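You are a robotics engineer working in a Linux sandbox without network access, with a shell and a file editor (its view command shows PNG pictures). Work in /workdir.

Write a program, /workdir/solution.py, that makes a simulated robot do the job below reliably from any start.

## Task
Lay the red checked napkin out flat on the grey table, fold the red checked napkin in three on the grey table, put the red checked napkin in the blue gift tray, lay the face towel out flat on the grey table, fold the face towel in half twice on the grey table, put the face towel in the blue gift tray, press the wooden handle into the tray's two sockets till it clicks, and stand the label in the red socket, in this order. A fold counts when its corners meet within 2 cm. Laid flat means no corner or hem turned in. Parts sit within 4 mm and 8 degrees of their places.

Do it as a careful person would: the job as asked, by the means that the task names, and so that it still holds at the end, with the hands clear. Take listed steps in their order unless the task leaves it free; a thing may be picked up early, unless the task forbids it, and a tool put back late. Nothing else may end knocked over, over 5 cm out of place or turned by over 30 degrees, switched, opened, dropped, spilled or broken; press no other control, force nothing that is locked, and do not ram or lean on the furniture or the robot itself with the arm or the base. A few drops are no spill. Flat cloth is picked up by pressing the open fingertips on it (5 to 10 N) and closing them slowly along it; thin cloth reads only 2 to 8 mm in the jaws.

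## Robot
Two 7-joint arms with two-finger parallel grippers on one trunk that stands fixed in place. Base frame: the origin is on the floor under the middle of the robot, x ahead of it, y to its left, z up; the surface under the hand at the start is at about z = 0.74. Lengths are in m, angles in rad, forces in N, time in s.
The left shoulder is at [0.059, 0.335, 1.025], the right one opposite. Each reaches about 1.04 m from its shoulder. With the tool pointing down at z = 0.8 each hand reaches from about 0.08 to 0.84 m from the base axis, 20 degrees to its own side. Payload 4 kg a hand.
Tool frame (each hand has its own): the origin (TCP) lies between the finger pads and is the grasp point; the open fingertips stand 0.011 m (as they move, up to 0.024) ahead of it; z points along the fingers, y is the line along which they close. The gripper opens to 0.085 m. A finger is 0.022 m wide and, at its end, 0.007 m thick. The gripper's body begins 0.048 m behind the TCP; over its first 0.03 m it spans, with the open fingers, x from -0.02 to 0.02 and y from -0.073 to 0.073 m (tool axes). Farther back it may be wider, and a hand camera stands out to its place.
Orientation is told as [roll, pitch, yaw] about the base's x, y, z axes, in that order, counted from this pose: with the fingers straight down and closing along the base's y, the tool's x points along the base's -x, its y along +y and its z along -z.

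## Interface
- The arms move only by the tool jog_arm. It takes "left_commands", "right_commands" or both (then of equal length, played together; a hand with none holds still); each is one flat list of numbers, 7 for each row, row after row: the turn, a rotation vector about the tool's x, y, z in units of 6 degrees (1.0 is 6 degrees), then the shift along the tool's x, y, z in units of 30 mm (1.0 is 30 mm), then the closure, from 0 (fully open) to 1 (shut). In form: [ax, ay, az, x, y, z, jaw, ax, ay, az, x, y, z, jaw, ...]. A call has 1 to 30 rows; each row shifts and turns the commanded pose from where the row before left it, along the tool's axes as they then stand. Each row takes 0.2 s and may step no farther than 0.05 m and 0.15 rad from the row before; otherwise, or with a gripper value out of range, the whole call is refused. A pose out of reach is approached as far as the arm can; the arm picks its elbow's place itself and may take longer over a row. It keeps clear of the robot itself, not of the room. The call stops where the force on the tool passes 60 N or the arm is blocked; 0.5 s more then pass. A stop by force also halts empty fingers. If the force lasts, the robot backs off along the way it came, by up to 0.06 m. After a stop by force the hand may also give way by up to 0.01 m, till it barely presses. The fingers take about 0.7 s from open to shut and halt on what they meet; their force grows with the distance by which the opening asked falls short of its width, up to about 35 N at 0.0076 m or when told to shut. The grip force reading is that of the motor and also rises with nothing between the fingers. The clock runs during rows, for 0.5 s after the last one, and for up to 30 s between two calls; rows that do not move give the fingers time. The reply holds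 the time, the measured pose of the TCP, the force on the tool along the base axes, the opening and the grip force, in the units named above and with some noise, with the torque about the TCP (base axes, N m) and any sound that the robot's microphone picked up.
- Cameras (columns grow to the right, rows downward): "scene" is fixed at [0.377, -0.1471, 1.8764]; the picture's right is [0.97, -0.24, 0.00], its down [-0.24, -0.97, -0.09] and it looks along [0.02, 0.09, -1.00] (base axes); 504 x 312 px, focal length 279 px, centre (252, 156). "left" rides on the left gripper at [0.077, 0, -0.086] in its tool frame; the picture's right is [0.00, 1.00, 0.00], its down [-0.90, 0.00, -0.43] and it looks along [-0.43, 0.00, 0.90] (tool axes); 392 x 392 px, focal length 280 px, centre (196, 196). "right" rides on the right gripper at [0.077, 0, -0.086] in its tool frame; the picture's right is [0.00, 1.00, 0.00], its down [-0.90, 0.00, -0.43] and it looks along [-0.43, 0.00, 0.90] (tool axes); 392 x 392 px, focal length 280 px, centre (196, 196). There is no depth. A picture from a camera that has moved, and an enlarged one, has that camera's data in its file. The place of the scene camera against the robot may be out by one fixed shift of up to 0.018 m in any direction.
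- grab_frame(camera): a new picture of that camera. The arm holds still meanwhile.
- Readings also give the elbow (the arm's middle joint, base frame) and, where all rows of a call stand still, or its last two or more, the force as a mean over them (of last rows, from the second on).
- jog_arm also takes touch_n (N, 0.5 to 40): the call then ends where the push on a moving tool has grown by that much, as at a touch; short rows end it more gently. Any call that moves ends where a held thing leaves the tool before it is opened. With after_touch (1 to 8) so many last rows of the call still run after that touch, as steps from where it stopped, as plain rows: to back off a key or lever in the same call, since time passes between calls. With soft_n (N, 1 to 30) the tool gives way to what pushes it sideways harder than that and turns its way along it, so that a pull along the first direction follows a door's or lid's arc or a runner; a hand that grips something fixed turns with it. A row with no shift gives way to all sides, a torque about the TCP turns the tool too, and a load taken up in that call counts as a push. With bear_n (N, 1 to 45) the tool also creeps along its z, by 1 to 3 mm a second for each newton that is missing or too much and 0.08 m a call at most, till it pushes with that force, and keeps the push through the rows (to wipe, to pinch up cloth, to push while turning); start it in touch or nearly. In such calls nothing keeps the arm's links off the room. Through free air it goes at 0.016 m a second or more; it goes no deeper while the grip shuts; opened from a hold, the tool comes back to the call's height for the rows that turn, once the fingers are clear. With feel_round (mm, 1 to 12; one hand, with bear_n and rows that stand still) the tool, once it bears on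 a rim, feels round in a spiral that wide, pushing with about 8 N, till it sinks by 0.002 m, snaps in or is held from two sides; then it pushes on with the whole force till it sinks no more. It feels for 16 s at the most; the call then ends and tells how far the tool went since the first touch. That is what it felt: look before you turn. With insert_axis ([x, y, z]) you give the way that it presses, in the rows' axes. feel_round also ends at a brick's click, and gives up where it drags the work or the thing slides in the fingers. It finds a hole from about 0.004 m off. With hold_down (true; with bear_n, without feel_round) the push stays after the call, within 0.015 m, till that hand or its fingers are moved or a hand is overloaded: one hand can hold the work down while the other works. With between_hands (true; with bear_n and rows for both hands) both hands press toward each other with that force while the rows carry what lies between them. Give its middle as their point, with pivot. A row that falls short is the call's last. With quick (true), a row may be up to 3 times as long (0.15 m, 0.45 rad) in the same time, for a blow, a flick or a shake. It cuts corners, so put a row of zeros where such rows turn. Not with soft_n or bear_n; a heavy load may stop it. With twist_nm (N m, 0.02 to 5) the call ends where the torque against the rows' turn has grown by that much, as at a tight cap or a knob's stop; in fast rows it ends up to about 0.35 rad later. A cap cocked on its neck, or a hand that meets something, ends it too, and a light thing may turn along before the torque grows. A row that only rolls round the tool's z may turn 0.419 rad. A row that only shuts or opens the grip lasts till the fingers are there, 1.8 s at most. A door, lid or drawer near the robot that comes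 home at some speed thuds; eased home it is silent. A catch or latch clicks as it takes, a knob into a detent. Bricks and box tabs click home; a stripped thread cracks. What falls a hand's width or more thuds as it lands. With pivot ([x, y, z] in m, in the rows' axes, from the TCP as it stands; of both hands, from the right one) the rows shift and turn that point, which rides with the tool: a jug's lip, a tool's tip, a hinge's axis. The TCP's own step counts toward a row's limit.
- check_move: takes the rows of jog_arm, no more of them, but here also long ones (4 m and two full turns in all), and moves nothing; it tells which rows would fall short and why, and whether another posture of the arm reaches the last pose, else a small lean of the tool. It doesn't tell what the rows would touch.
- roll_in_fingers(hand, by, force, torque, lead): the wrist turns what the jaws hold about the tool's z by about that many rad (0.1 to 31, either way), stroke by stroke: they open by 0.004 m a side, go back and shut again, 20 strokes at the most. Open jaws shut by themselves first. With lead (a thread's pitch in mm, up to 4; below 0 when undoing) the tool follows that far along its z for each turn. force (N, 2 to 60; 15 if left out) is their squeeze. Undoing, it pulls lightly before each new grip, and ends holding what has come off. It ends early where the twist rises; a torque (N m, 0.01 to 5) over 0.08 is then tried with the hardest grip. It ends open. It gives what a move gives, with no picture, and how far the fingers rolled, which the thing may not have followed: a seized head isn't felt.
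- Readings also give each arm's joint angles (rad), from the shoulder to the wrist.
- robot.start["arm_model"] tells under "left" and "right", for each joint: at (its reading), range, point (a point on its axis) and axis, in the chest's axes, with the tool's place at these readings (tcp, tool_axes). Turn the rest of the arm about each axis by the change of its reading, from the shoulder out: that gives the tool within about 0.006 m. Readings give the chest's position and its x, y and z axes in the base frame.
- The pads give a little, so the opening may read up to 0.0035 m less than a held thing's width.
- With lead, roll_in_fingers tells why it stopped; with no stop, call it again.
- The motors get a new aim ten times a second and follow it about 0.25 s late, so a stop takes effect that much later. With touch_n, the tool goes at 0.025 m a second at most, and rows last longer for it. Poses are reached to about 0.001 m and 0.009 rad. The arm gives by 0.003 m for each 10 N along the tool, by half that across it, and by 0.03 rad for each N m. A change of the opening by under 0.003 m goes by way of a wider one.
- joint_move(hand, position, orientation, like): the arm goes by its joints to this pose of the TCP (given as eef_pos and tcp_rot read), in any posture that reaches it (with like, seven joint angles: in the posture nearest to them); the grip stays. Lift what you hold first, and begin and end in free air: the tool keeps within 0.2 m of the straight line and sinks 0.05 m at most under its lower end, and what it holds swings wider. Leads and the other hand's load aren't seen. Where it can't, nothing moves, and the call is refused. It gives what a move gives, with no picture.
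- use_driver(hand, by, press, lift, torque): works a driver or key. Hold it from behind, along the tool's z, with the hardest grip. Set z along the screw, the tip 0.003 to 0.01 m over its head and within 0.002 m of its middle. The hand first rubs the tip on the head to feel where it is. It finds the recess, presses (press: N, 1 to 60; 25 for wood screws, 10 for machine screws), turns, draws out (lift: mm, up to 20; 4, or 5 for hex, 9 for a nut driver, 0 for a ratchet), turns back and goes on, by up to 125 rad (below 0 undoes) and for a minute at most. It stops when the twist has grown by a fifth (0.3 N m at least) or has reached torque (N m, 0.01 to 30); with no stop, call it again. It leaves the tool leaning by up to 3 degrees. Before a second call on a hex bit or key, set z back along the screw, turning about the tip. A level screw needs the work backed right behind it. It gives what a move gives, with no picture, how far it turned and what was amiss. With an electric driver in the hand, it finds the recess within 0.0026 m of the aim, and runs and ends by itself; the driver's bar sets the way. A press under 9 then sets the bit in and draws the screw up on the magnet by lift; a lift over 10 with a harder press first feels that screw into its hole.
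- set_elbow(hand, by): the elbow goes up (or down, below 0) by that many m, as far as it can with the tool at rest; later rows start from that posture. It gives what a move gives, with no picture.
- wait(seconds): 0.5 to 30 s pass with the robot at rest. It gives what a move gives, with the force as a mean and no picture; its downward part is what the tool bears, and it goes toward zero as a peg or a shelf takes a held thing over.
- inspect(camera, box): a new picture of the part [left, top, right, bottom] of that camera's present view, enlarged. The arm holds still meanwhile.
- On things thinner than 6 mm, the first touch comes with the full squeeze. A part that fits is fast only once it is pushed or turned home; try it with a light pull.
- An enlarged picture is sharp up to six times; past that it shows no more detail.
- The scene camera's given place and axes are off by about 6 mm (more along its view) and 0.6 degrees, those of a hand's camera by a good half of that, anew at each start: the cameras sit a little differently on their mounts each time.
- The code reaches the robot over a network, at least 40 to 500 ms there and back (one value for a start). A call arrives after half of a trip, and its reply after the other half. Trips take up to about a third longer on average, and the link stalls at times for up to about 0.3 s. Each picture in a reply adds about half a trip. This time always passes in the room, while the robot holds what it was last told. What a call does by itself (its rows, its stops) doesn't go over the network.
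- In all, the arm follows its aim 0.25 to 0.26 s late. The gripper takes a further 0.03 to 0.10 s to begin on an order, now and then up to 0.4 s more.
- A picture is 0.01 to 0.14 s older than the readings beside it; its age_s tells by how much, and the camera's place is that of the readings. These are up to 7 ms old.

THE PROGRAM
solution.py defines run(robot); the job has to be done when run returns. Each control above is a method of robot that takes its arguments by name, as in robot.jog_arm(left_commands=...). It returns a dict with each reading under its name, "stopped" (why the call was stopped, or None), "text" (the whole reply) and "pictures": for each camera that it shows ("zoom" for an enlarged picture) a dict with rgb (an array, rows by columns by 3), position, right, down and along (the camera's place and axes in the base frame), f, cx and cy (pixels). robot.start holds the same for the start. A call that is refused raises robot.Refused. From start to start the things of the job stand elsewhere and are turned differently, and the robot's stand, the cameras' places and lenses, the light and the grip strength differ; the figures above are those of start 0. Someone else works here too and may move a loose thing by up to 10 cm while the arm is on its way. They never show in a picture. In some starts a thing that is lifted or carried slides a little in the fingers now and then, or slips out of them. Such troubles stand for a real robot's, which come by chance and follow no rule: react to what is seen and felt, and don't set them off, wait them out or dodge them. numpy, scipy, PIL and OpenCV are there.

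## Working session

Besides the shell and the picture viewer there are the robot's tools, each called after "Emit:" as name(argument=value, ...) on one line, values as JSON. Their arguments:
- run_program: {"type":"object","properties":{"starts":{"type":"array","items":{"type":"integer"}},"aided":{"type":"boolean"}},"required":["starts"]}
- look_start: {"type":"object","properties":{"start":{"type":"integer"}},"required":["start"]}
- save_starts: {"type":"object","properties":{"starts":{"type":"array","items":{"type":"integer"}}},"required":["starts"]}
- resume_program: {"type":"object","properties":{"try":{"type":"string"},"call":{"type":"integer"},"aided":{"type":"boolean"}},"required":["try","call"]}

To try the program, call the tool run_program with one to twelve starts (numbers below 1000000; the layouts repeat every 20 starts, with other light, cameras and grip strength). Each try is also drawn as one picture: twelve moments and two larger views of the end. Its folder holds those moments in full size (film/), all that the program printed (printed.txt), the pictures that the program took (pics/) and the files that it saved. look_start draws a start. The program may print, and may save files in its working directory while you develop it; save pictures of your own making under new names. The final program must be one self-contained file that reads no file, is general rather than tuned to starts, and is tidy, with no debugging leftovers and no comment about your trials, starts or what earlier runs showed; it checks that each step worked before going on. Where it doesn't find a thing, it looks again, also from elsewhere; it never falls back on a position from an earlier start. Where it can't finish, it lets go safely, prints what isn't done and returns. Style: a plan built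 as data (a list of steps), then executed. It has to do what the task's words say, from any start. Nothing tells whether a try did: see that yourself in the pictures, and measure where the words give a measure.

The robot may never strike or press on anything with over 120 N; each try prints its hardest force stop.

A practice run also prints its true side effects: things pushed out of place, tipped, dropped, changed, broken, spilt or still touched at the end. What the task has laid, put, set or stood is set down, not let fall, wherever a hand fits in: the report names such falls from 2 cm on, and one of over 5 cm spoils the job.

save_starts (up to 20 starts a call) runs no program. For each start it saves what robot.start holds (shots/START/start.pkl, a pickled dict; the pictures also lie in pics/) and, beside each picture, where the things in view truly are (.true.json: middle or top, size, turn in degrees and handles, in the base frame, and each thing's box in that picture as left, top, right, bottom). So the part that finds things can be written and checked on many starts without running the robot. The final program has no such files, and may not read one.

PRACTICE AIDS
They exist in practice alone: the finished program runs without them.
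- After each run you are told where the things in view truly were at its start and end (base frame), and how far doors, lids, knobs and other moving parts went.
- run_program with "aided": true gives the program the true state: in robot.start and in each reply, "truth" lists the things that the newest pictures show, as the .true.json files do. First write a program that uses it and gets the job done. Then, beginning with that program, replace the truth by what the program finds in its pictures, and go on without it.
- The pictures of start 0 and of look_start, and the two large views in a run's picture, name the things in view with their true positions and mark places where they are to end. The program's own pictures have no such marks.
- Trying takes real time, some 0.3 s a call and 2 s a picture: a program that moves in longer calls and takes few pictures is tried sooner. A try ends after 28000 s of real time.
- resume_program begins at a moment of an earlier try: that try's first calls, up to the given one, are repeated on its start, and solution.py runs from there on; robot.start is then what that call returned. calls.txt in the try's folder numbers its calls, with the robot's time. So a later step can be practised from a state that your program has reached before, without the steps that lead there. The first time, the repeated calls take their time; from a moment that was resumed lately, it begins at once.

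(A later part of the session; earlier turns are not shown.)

View /workdir/tmp/m1.png

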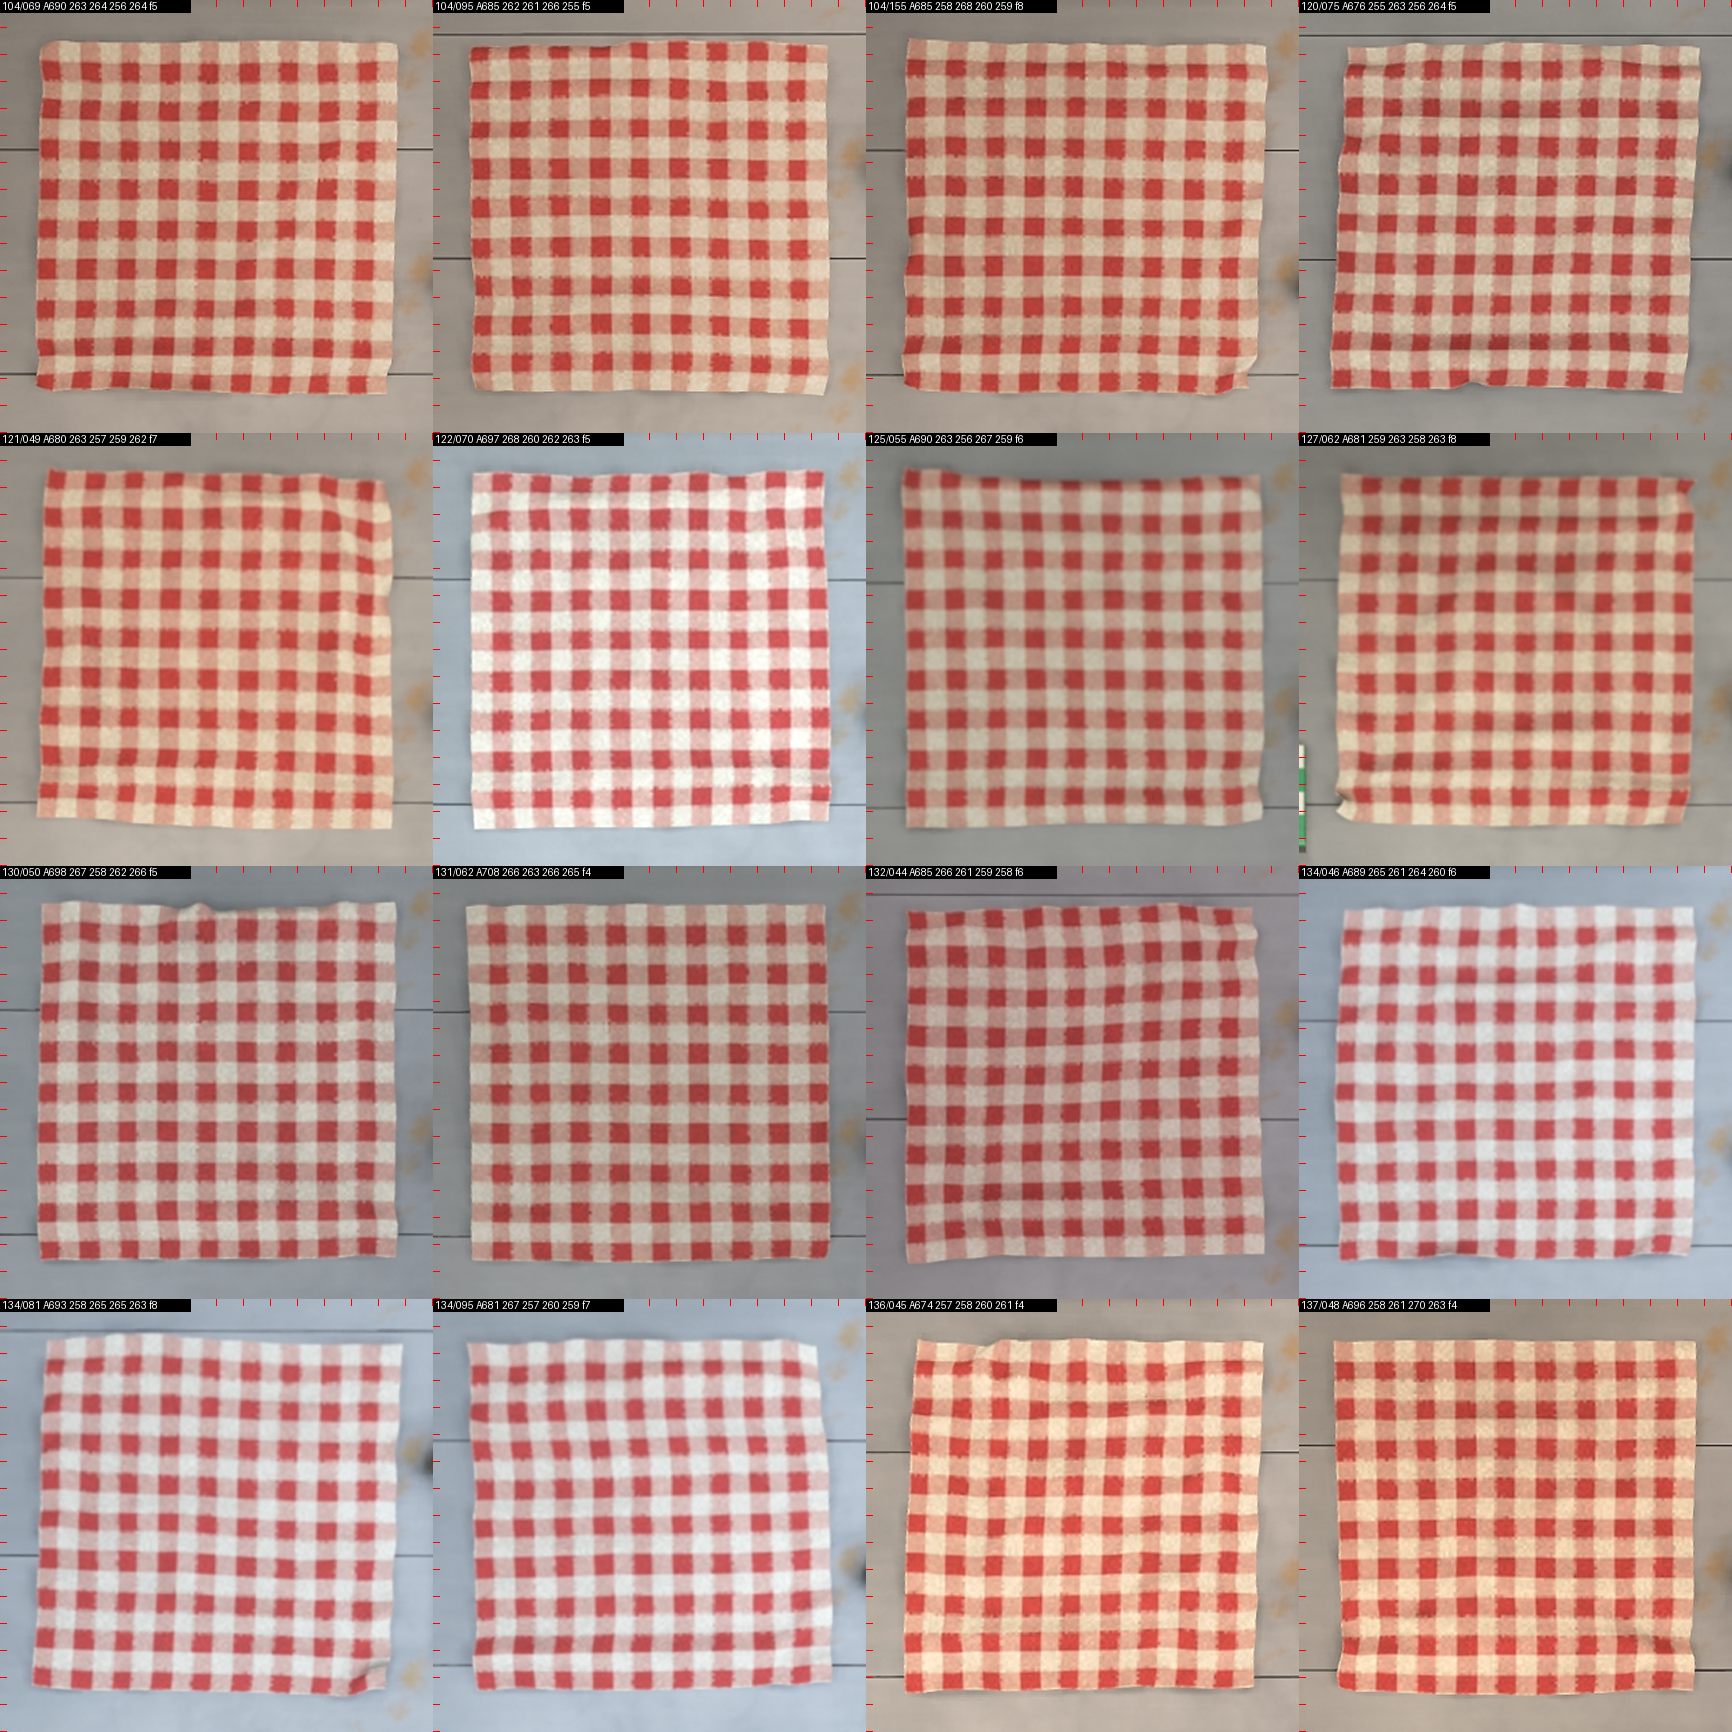

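View /workdir/tmp/m2.png

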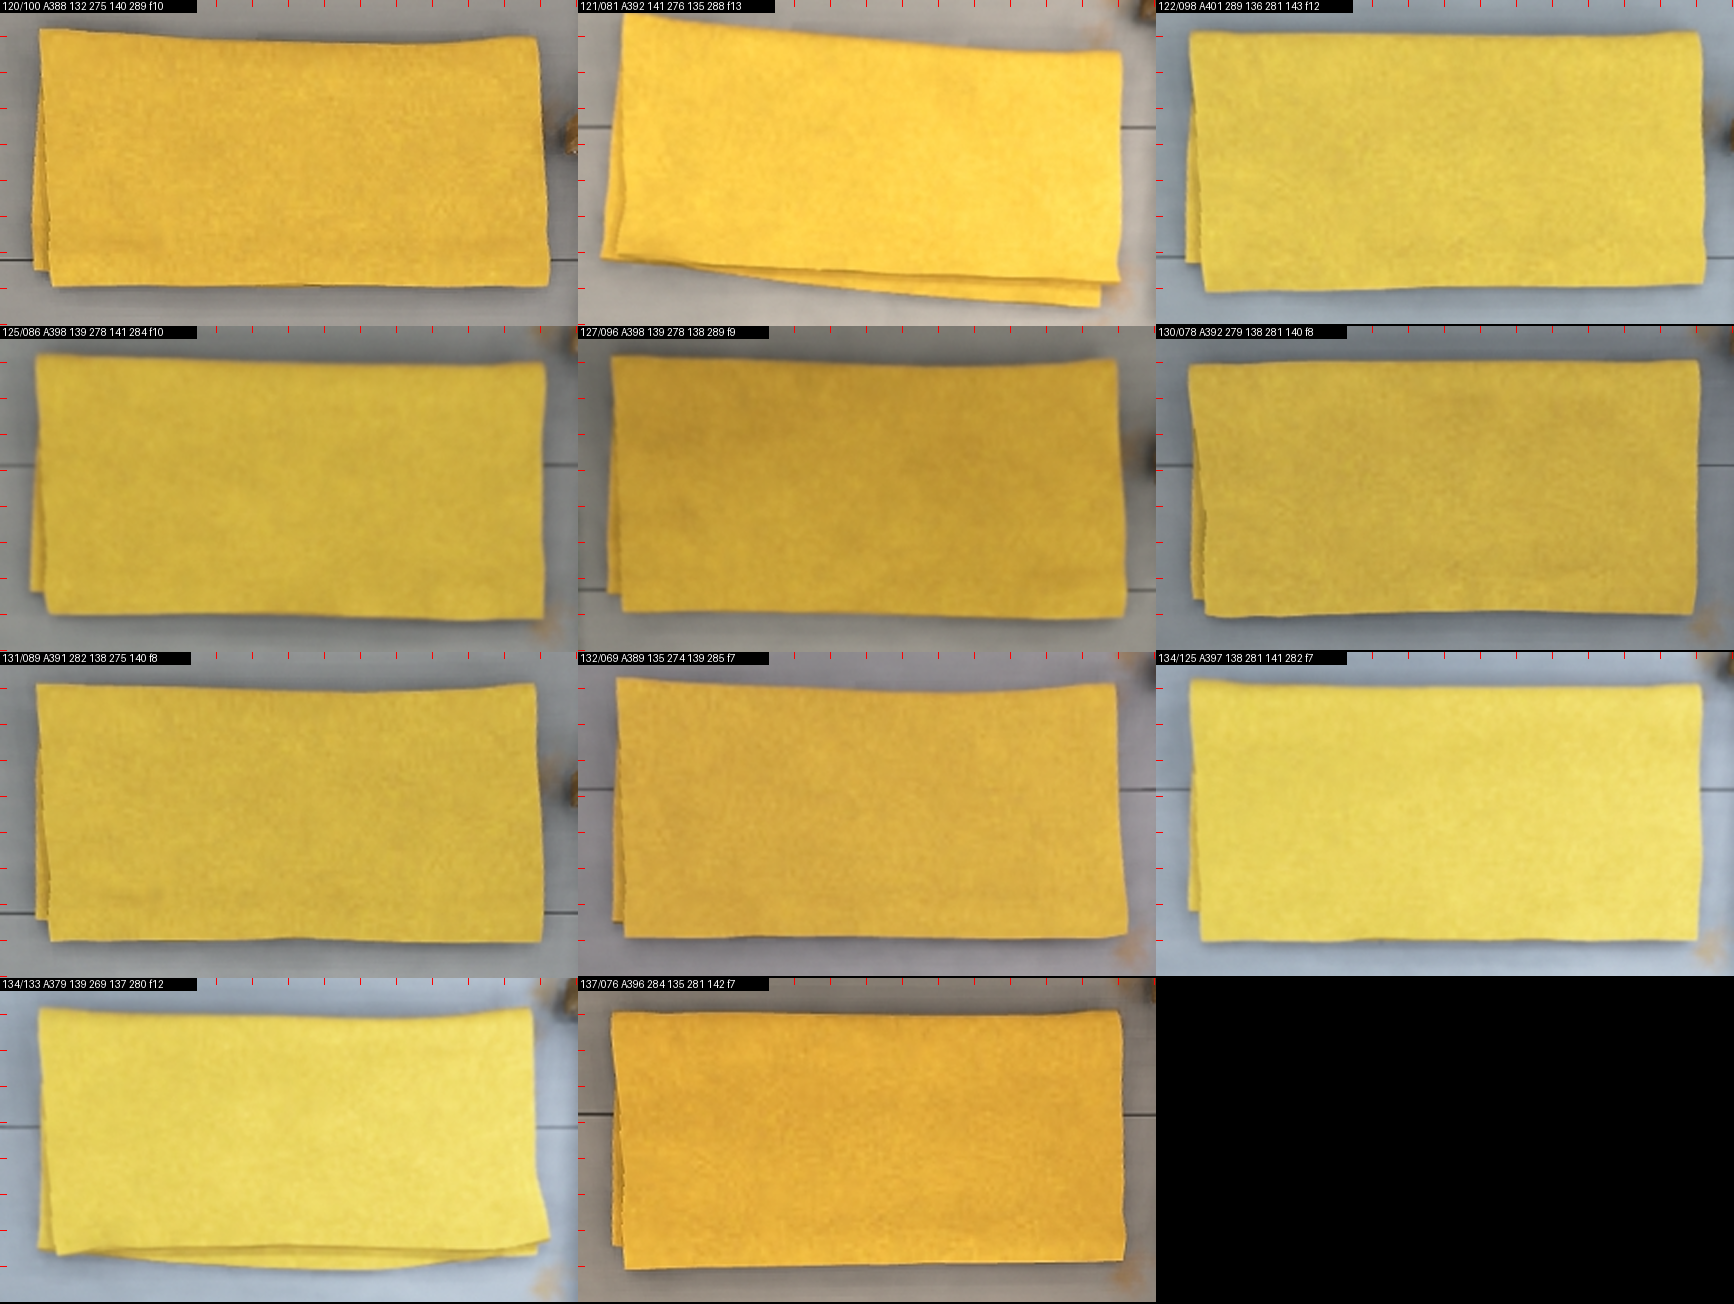

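View /workdir/tmp/m.png

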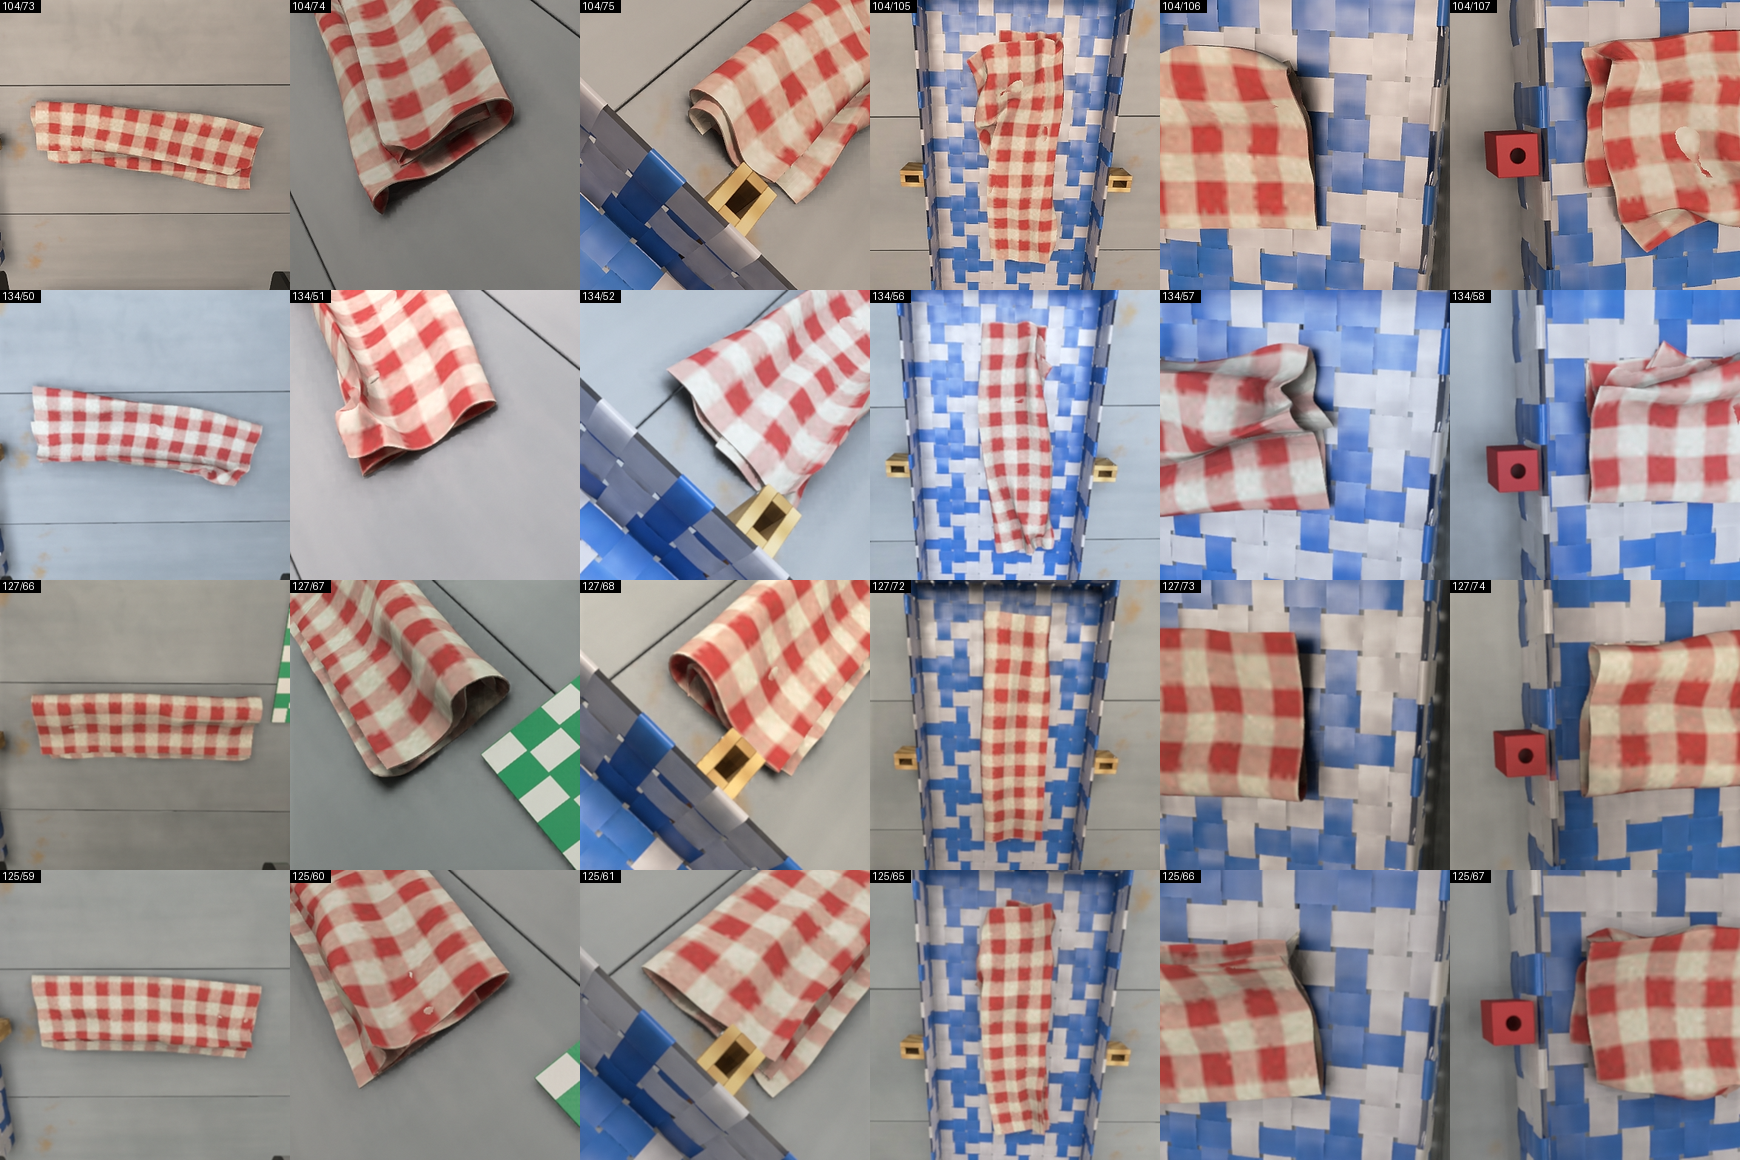

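```bash
cd /workdir; wc -l src/*.py; cat src/10_core.py src/20_view.py
```

```text
   229 src/10_core.py
    90 src/20_view.py
    68 src/25_calibrate.py
   180 src/30_outline.py
    41 src/40_room.py
   177 src/45_worker.py
   221 src/47_things.py
   190 src/50_cloth.py
   252 src/52_spread.py
   163 src/54_fold.py
   195 src/60_fitting.py
    62 src/70_plan.py
   120 src/90_dev.py
  1988 total
import copy
import itertools
from collections import Counter, namedtuple

import cv2
import numpy as np
from scipy import ndimage, optimize
from scipy.spatial.transform import Rotation

HANDS = ("left", "right")
SIDE = {"left": 1.0, "right": -1.0}
FULL_OPENING = 0.0853
QUARTER = np.pi / 2
EASY_POSTURE = np.array([-0.5, 0.3, -0.4, 1.5, 0.1, 1.5, 2.5])      # joint angles with the elbow up and the wrist free to wind
GIVE = np.array([0.00015, 0.00015, 0.0003])   # m the arm yields for each newton


class StepFailed(Exception):
    """A step of the plan could not be brought to its end."""


# ------------------------------------------------------------------ geometry

def unit(v):
    v = np.asarray(v, float)
    return v / max(np.linalg.norm(v), 1e-12)


def heading(angle):
    return np.array([np.cos(angle), np.sin(angle)])


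def bearing(v):
    return float(np.arctan2(v[1], v[0]))


def left_of(v):
    return np.array([-v[1], v[0]])


def nearest_turn(angle, to, period=2 * np.pi):
    """The angle plus the multiple of the period that lies nearest to `to`."""
    return to + (angle - to + period / 2) % period - period / 2


def pose(xy, z, yaw=0.0, pitch=0.0, roll=0.0):
    """A tool pose: position, then yaw (not wrapped, it tells the wrist's winding), pitch and roll."""
    return np.array([xy[0], xy[1], z, yaw, pitch, roll], float)


def axes_of(p):
    (cy, cp, cr), (sy, sp, sr) = np.cos(p[3:]), np.sin(p[3:])
    return np.array([[-cy * cp, cy * sp * sr - sy * cr, -cy * sp * cr - sy * sr],
                     [-sy * cp, sy * sp * sr + cy * cr, -sy * sp * cr + cy * sr],
                     [sp, cp * sr, -cp * cr]])


def pose_of(axes, position, yaw):
    """The pose with these tool axes whose yaw lies nearest to the given one."""
    turn, pitch, roll = Rotation.from_matrix(axes * [-1, 1, -1]).as_euler("ZYX")
    return np.r_[position, nearest_turn(turn, yaw), pitch, roll]


def shifted(p, dx=0.0, dy=0.0, dz=0.0):
    return p + np.array([dx, dy, dz, 0, 0, 0])


def tip_reach(opening):
    """How far the fingertips stand ahead of the TCP at this opening."""
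    return 0.024 - 0.013 * (opening / FULL_OPENING) ** 2.3


# -------------------------------------------------------------------- motion

def sampled(points, marks, times):
    return np.column_stack([np.interp(times, marks, column) for column in points.T])


def rows_for(track):
    """The rows of jog_arm that lead along these poses, each of which has the opening as a seventh number."""
    rows = []
    for before, p in zip(track, track[1:]):
        axes = axes_of(before[:6])
        turn = Rotation.from_matrix(axes.T @ axes_of(p[:6])).as_rotvec() / np.radians(6)
        rows.append([*turn, *(axes.T @ (p[:3] - before[:3]) / 0.03), np.clip(1 - p[6] / FULL_OPENING, 0, 1)])
    return np.array(rows)


def row_sizes(track):
    """Each step of the track, as a share of the longest row allowed."""
    rows = rows_for(track)
    return np.maximum(np.linalg.norm(rows[:, :3], axis=1) / 1.4, np.linalg.norm(rows[:, 3:6], axis=1) / 1.6)


class Reach:
    """What one arm can reach, judged by where its wrist would be."""

    def __init__(self, start, hand):
        model = start["arm_model"][hand]
        points = np.array(model["point"] + [model["tcp"]]) @ np.array(start["chest axes"]) + start["chest position"]
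        self.side = SIDE[hand]
        self.shoulder = points[1]
        self.upper, self.fore, self.hand = np.linalg.norm(np.diff(points[[1, 3, 5, 7]], axis=0), axis=1)

    def to_wrist(self, p):
        return p[:3] - self.hand * axes_of(p)[:, 2] - self.shoulder

    def shortfall(self, p):
        """Above zero where the elbow or the wrist would come too near the end of its range."""
        line = self.to_wrist(p)
        span = np.linalg.norm(line)
        dip = np.arccos(np.clip((span ** 2 + self.fore ** 2 - self.upper ** 2) / (2 * span * self.fore), -1, 1))
        slope = np.arcsin(line[2] / span) - dip
        forearm = np.r_[np.cos(slope) * unit(line[:2]), np.sin(slope)]
        bend = np.arccos(np.clip(forearm @ axes_of(p)[:, 2], -1, 1))
        return max(span - (self.upper + self.fore - 0.02), 0.29 - span, 0.3 * (bend - 1.9))

    def can_wind(self, p):
        return 0.1 < self.side * (p[3] - bearing(self.to_wrist(p))) < 5.7

    def leaned(self, p):
        """The pose, with the tool leaned as far as it takes to bring it within reach."""
        p = p.copy()
        for _ in range(12):
            short = self.shortfall(p)
            if short <= 1e-4:
                break
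            slope = np.array([self.shortfall(p + 1e-3 * np.eye(6)[k]) - short for k in (4, 5)]) / 1e-3
            p[4:] -= unit(slope) * min(0.1, short / max(np.linalg.norm(slope), 1e-6))
        return p


class Arms:
    """Both arms, moved through way points given in the base frame."""

    def __init__(self, robot):
        self.robot = robot
        self.reading = robot.start
        self.aim = {h: np.zeros(6) for h in HANDS}
        self.aim = {h: self.measured(h) for h in HANDS}
        self.gap = {h: FULL_OPENING for h in HANDS}
        self.reach = {h: Reach(robot.start, h) for h in HANDS}
        self.clicks = 0                       # heard so far

    def measured(self, hand):
        roll, pitch, yaw = self.reading[hand + "_tcp_rot"]
        return np.r_[self.reading[hand + "_eef_pos"], nearest_turn(yaw, self.aim[hand][3]), pitch, roll]

    def opening(self, hand):
        return self.reading[hand + "_opening"]

    def holding(self, hand):
        return self.gap[hand] < 0.001 and self.opening(hand) > 0.0006

    def holders(self):
        return [h for h in HANDS if self.holding(h)]

    def force(self, hand):
        return np.array(self.reading[hand + "_ft_force"])

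    def note(self, reply):
        if "left_eef_pos" in reply:
            self.reading = reply
        self.clicks += any("heard" in line and "snap" in line for line in reply["text"].splitlines())
        if 'heard' in reply["text"]: log('#heard', [l for l in reply["text"].splitlines() if 'heard' in l])
        return reply

    def play(self, tracks, gaps=None, **options):
        """Runs one row for each pose of the tracks; gaps holds each hand's opening, or one for each row."""
        count = len(next(iter(tracks.values())))
        tracks = {h: np.column_stack([[self.aim[h], *track], np.r_[self.gap[h], np.broadcast_to((gaps or {}).get(h, self.gap[h]), count)]])
                  for h, track in tracks.items()}
        sizes = np.max([row_sizes(track) for track in tracks.values()], axis=0)
        marks = np.concatenate([k + np.linspace(0, 1, int(size) + 2)[1:] for k, size in enumerate(sizes)])
        tracks = {h: sampled(track, np.arange(count + 1), np.r_[0, marks]) for h, track in tracks.items()}
        rows, count = {h: rows_for(track) for h, track in tracks.items()}, len(marks)
        for first in range(0, count, 30):
            last = min(first + 30, count)
            reply = self.note(self.robot.jog_arm(**{h + "_commands": rows[h][first:last].ravel().tolist() for h in rows}, **options))
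            for hand, track in tracks.items():
                self.aim[hand], self.gap[hand] = track[last, :6], track[last, 6]
            if reply["stopped"] or "bear_n" in options or "out of reach" in reply["text"]:
                for hand in tracks:
                    self.aim[hand] = shifted(self.measured(hand), *(-GIVE * self.force(hand)))
            if reply["stopped"] or "out of reach" in reply["text"]:
                if 'as much as was asked' not in str(reply["stopped"]): log('STOP', str(reply["stopped"])[:70], [l[:260] for l in reply["text"].split("\n") if "out of reach" in l], {h: np.round(self.aim[h], 3).tolist() for h in tracks})
                break
        return reply

    def move(self, paths, gaps=None, speed=0.22, spin=0.7, **options):
        """Moves the hands together through their way points, leaning them where reach asks for it."""
        def durations(points):
            legs = [np.maximum(np.linalg.norm(np.diff(p[:, :3], axis=0), axis=1) / speed,
                               np.linalg.norm(np.diff(p[:, 3:], axis=0), axis=1) / spin) for p in points.values()]
            return np.r_[0, np.cumsum(np.maximum(np.max(legs, axis=0), 1e-6))]

        points = {h: np.vstack([self.aim[h], np.atleast_2d(p)]) for h, p in paths.items()}
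        marks = durations(points)
        points = {h: sampled(p, marks, np.union1d(marks, np.arange(0, marks[-1], 0.04 / speed))) for h, p in points.items()}
        points = {h: np.array([p[0]] + [self.reach[h].leaned(q) for q in p[1:]]) for h, p in points.items()}
        marks = durations(points)
        weights = np.ones(int(np.ceil(marks[-1] / 0.2 + 0.35)))
        if len(weights) > 2:
            weights = np.r_[weights[1:], 0.65, 0.25]
        times = np.cumsum(weights) / weights.sum() * marks[-1]
        return self.play({h: sampled(p, marks, times) for h, p in points.items()}, gaps, **options)

    def arrived(self, hand, p):
        return np.linalg.norm(self.aim[hand][:3] - p[:3]) < 0.005 and abs(self.aim[hand][3] - p[3]) < 0.06

    def is_contorted(self, hand):
        joints, p = self.reading[hand + "_joint angles"], self.aim[hand]
        winding = np.pi - SIDE[hand] * (p[3] - bearing(self.reach[hand].to_wrist(p)))
        return joints[1] < -0.35 or abs(joints[2]) > 1.6 or abs(joints[4]) > 1.9 or abs(joints[6] - winding) > np.pi

    def straighten(self, hand, p):
        """Brings the arm to this pose by its joints, in its easy posture, if there is a way."""
        try:
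            self.note(self.robot.joint_move(hand=hand, position=p[:3].tolist(), orientation=p[:2:-1].tolist(), like=EASY_POSTURE.tolist()))
        except self.robot.Refused as e:
            log('#REFUSED', str(e)[:300])
            return
        self.aim[hand] = p
        self.aim[hand] = self.measured(hand)
        state(self, 'straightened', [hand])

    def hold(self, gaps, rows=1, **options):
        """Rows that stand still and only work the fingers."""
        return self.play({h: [self.aim[h]] * rows for h in gaps}, gaps, **options)


# -------------------------------------------------------------------- vision

TABLE_Z = 0.74
TABLE_X, TABLE_Y = (0.28, 0.93), (-0.74, 0.54)
CELL = 0.001                                  # m for each cell of a map


def tones_of(rgb):
    """For each pixel how red it is against green, how yellow against blue, and how light, all as logarithms."""
    red, green, blue = np.moveaxis(np.log(cv2.GaussianBlur(rgb, (0, 0), 0.8) + 4), -1, 0)
    return np.stack([red - green, green - blue, green], -1)


class View:
    """A picture with its camera."""

    def __init__(self, picture):
        self.rgb = np.asarray(picture["rgb"], np.float32)
        self.eye = np.array(picture["position"], float)
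        self.axes = Rotation.from_matrix(np.column_stack([picture[k] for k in ("right", "down", "along")])).as_matrix()
        self.f = picture["f"]
        self.centre = np.array([picture["cx"], picture["cy"]]) - 0.5
        self.free = np.ones(self.rgb.shape[:2], np.uint8)

    def remounted(self, error):
        view = copy.copy(self)
        view.eye = self.eye + self.axes @ error[:3]
        view.axes = self.axes @ Rotation.from_rotvec(error[3:]).as_matrix()
        return view

    def blank_fingers(self, tool, opening):
        """Marks the pixels that the camera's own gripper covers."""
        for side in (1, -1):
            points = [(x, side * y, z) for x, z, ys in ((0.013, tip_reach(opening) + 0.001, (-0.002, 0.010)),
                                                        (-0.013, tip_reach(opening) + 0.001, (-0.002, 0.010)),
                                                        (0.016, -0.035, (-0.006, 0.035)), (0.022, -0.07, (-0.06, 0.05)),
                                                        (-0.022, -0.07, (-0.06, 0.05)))
                      for y in opening / 2 + np.array(ys)]
            pixels = self.project(tool[:3] + np.array(points) @ axes_of(tool).T)
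            cv2.fillConvexPoly(self.free, cv2.convexHull(np.clip(pixels, -5000, 5000).astype(np.int32)), 0)

    def project(self, points):
        local = (np.asarray(points, float) - self.eye) @ self.axes
        return self.centre + self.f * local[..., :2] / np.maximum(local[..., 2:], 1e-6)

    def ray(self, pixels):
        flat = (np.asarray(pixels, float) - self.centre) / self.f
        return np.concatenate([flat, np.ones(flat.shape[:-1] + (1,))], -1) @ self.axes.T

    def on_level(self, pixels, z):
        ray = self.ray(pixels)
        return (self.eye + ray * (z - self.eye[2]) / ray[..., 2:])[..., :2]


class Map:
    """A view laid out on a level plane: rows run along the base's x, columns along its y. Tones are told against the table's grey."""

    def __init__(self, view, z, xs=TABLE_X, ys=TABLE_Y):
        self.view, self.z = view, z
        self.origin = np.array([xs[0], ys[0]])
        x, y = np.meshgrid(np.arange(xs[0], xs[1], CELL), np.arange(ys[0], ys[1], CELL), indexing="ij")
        pixels = view.project(np.stack([x, y, np.full_like(x, z)], -1)).astype(np.float32)
        self.seen = cv2.remap(view.free, pixels[..., 0], pixels[..., 1], cv2.INTER_NEAREST) > 0
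        self.rgb = cv2.remap(view.rgb, pixels[..., 0], pixels[..., 1], cv2.INTER_LINEAR, borderMode=cv2.BORDER_REPLICATE)
        tones = tones_of(self.rgb)
        x, y = (e + (v - e) * (view.eye[2] - TABLE_Z) / (view.eye[2] - z) for v, e in zip((x, y), view.eye))
        self.over_table = self.seen & (x > TABLE_X[0]) & (x < TABLE_X[1]) & (y > TABLE_Y[0]) & (y < TABLE_Y[1])
        grey = commonest(tones[self.over_table & (tones[..., 2] > 4.2) & (np.abs(tones[..., :2]).max(-1) < 0.25)])
        self.red, self.yellow, self.light = np.moveaxis(tones - grey, -1, 0)

    def place(self, cells):
        return self.origin + CELL * np.asarray(cells, float)

    def cell(self, xy):
        return (np.asarray(xy, float) - self.origin) / CELL


def commonest(tones):
    """The most frequent colour among these, with its median brightness."""
    tones = tones[::7]
    if len(tones) < 20:
        return np.array([0.0, 0.0, 5.0])
    middle = np.median(tones, axis=0)
    for reach in (0.08, 0.05, 0.03, 0.03):
        near = np.linalg.norm(tones[:, :2] - middle[:2], axis=1) < reach
        if near.any():
            middle = np.median(tones[near], axis=0)
    return middle
```

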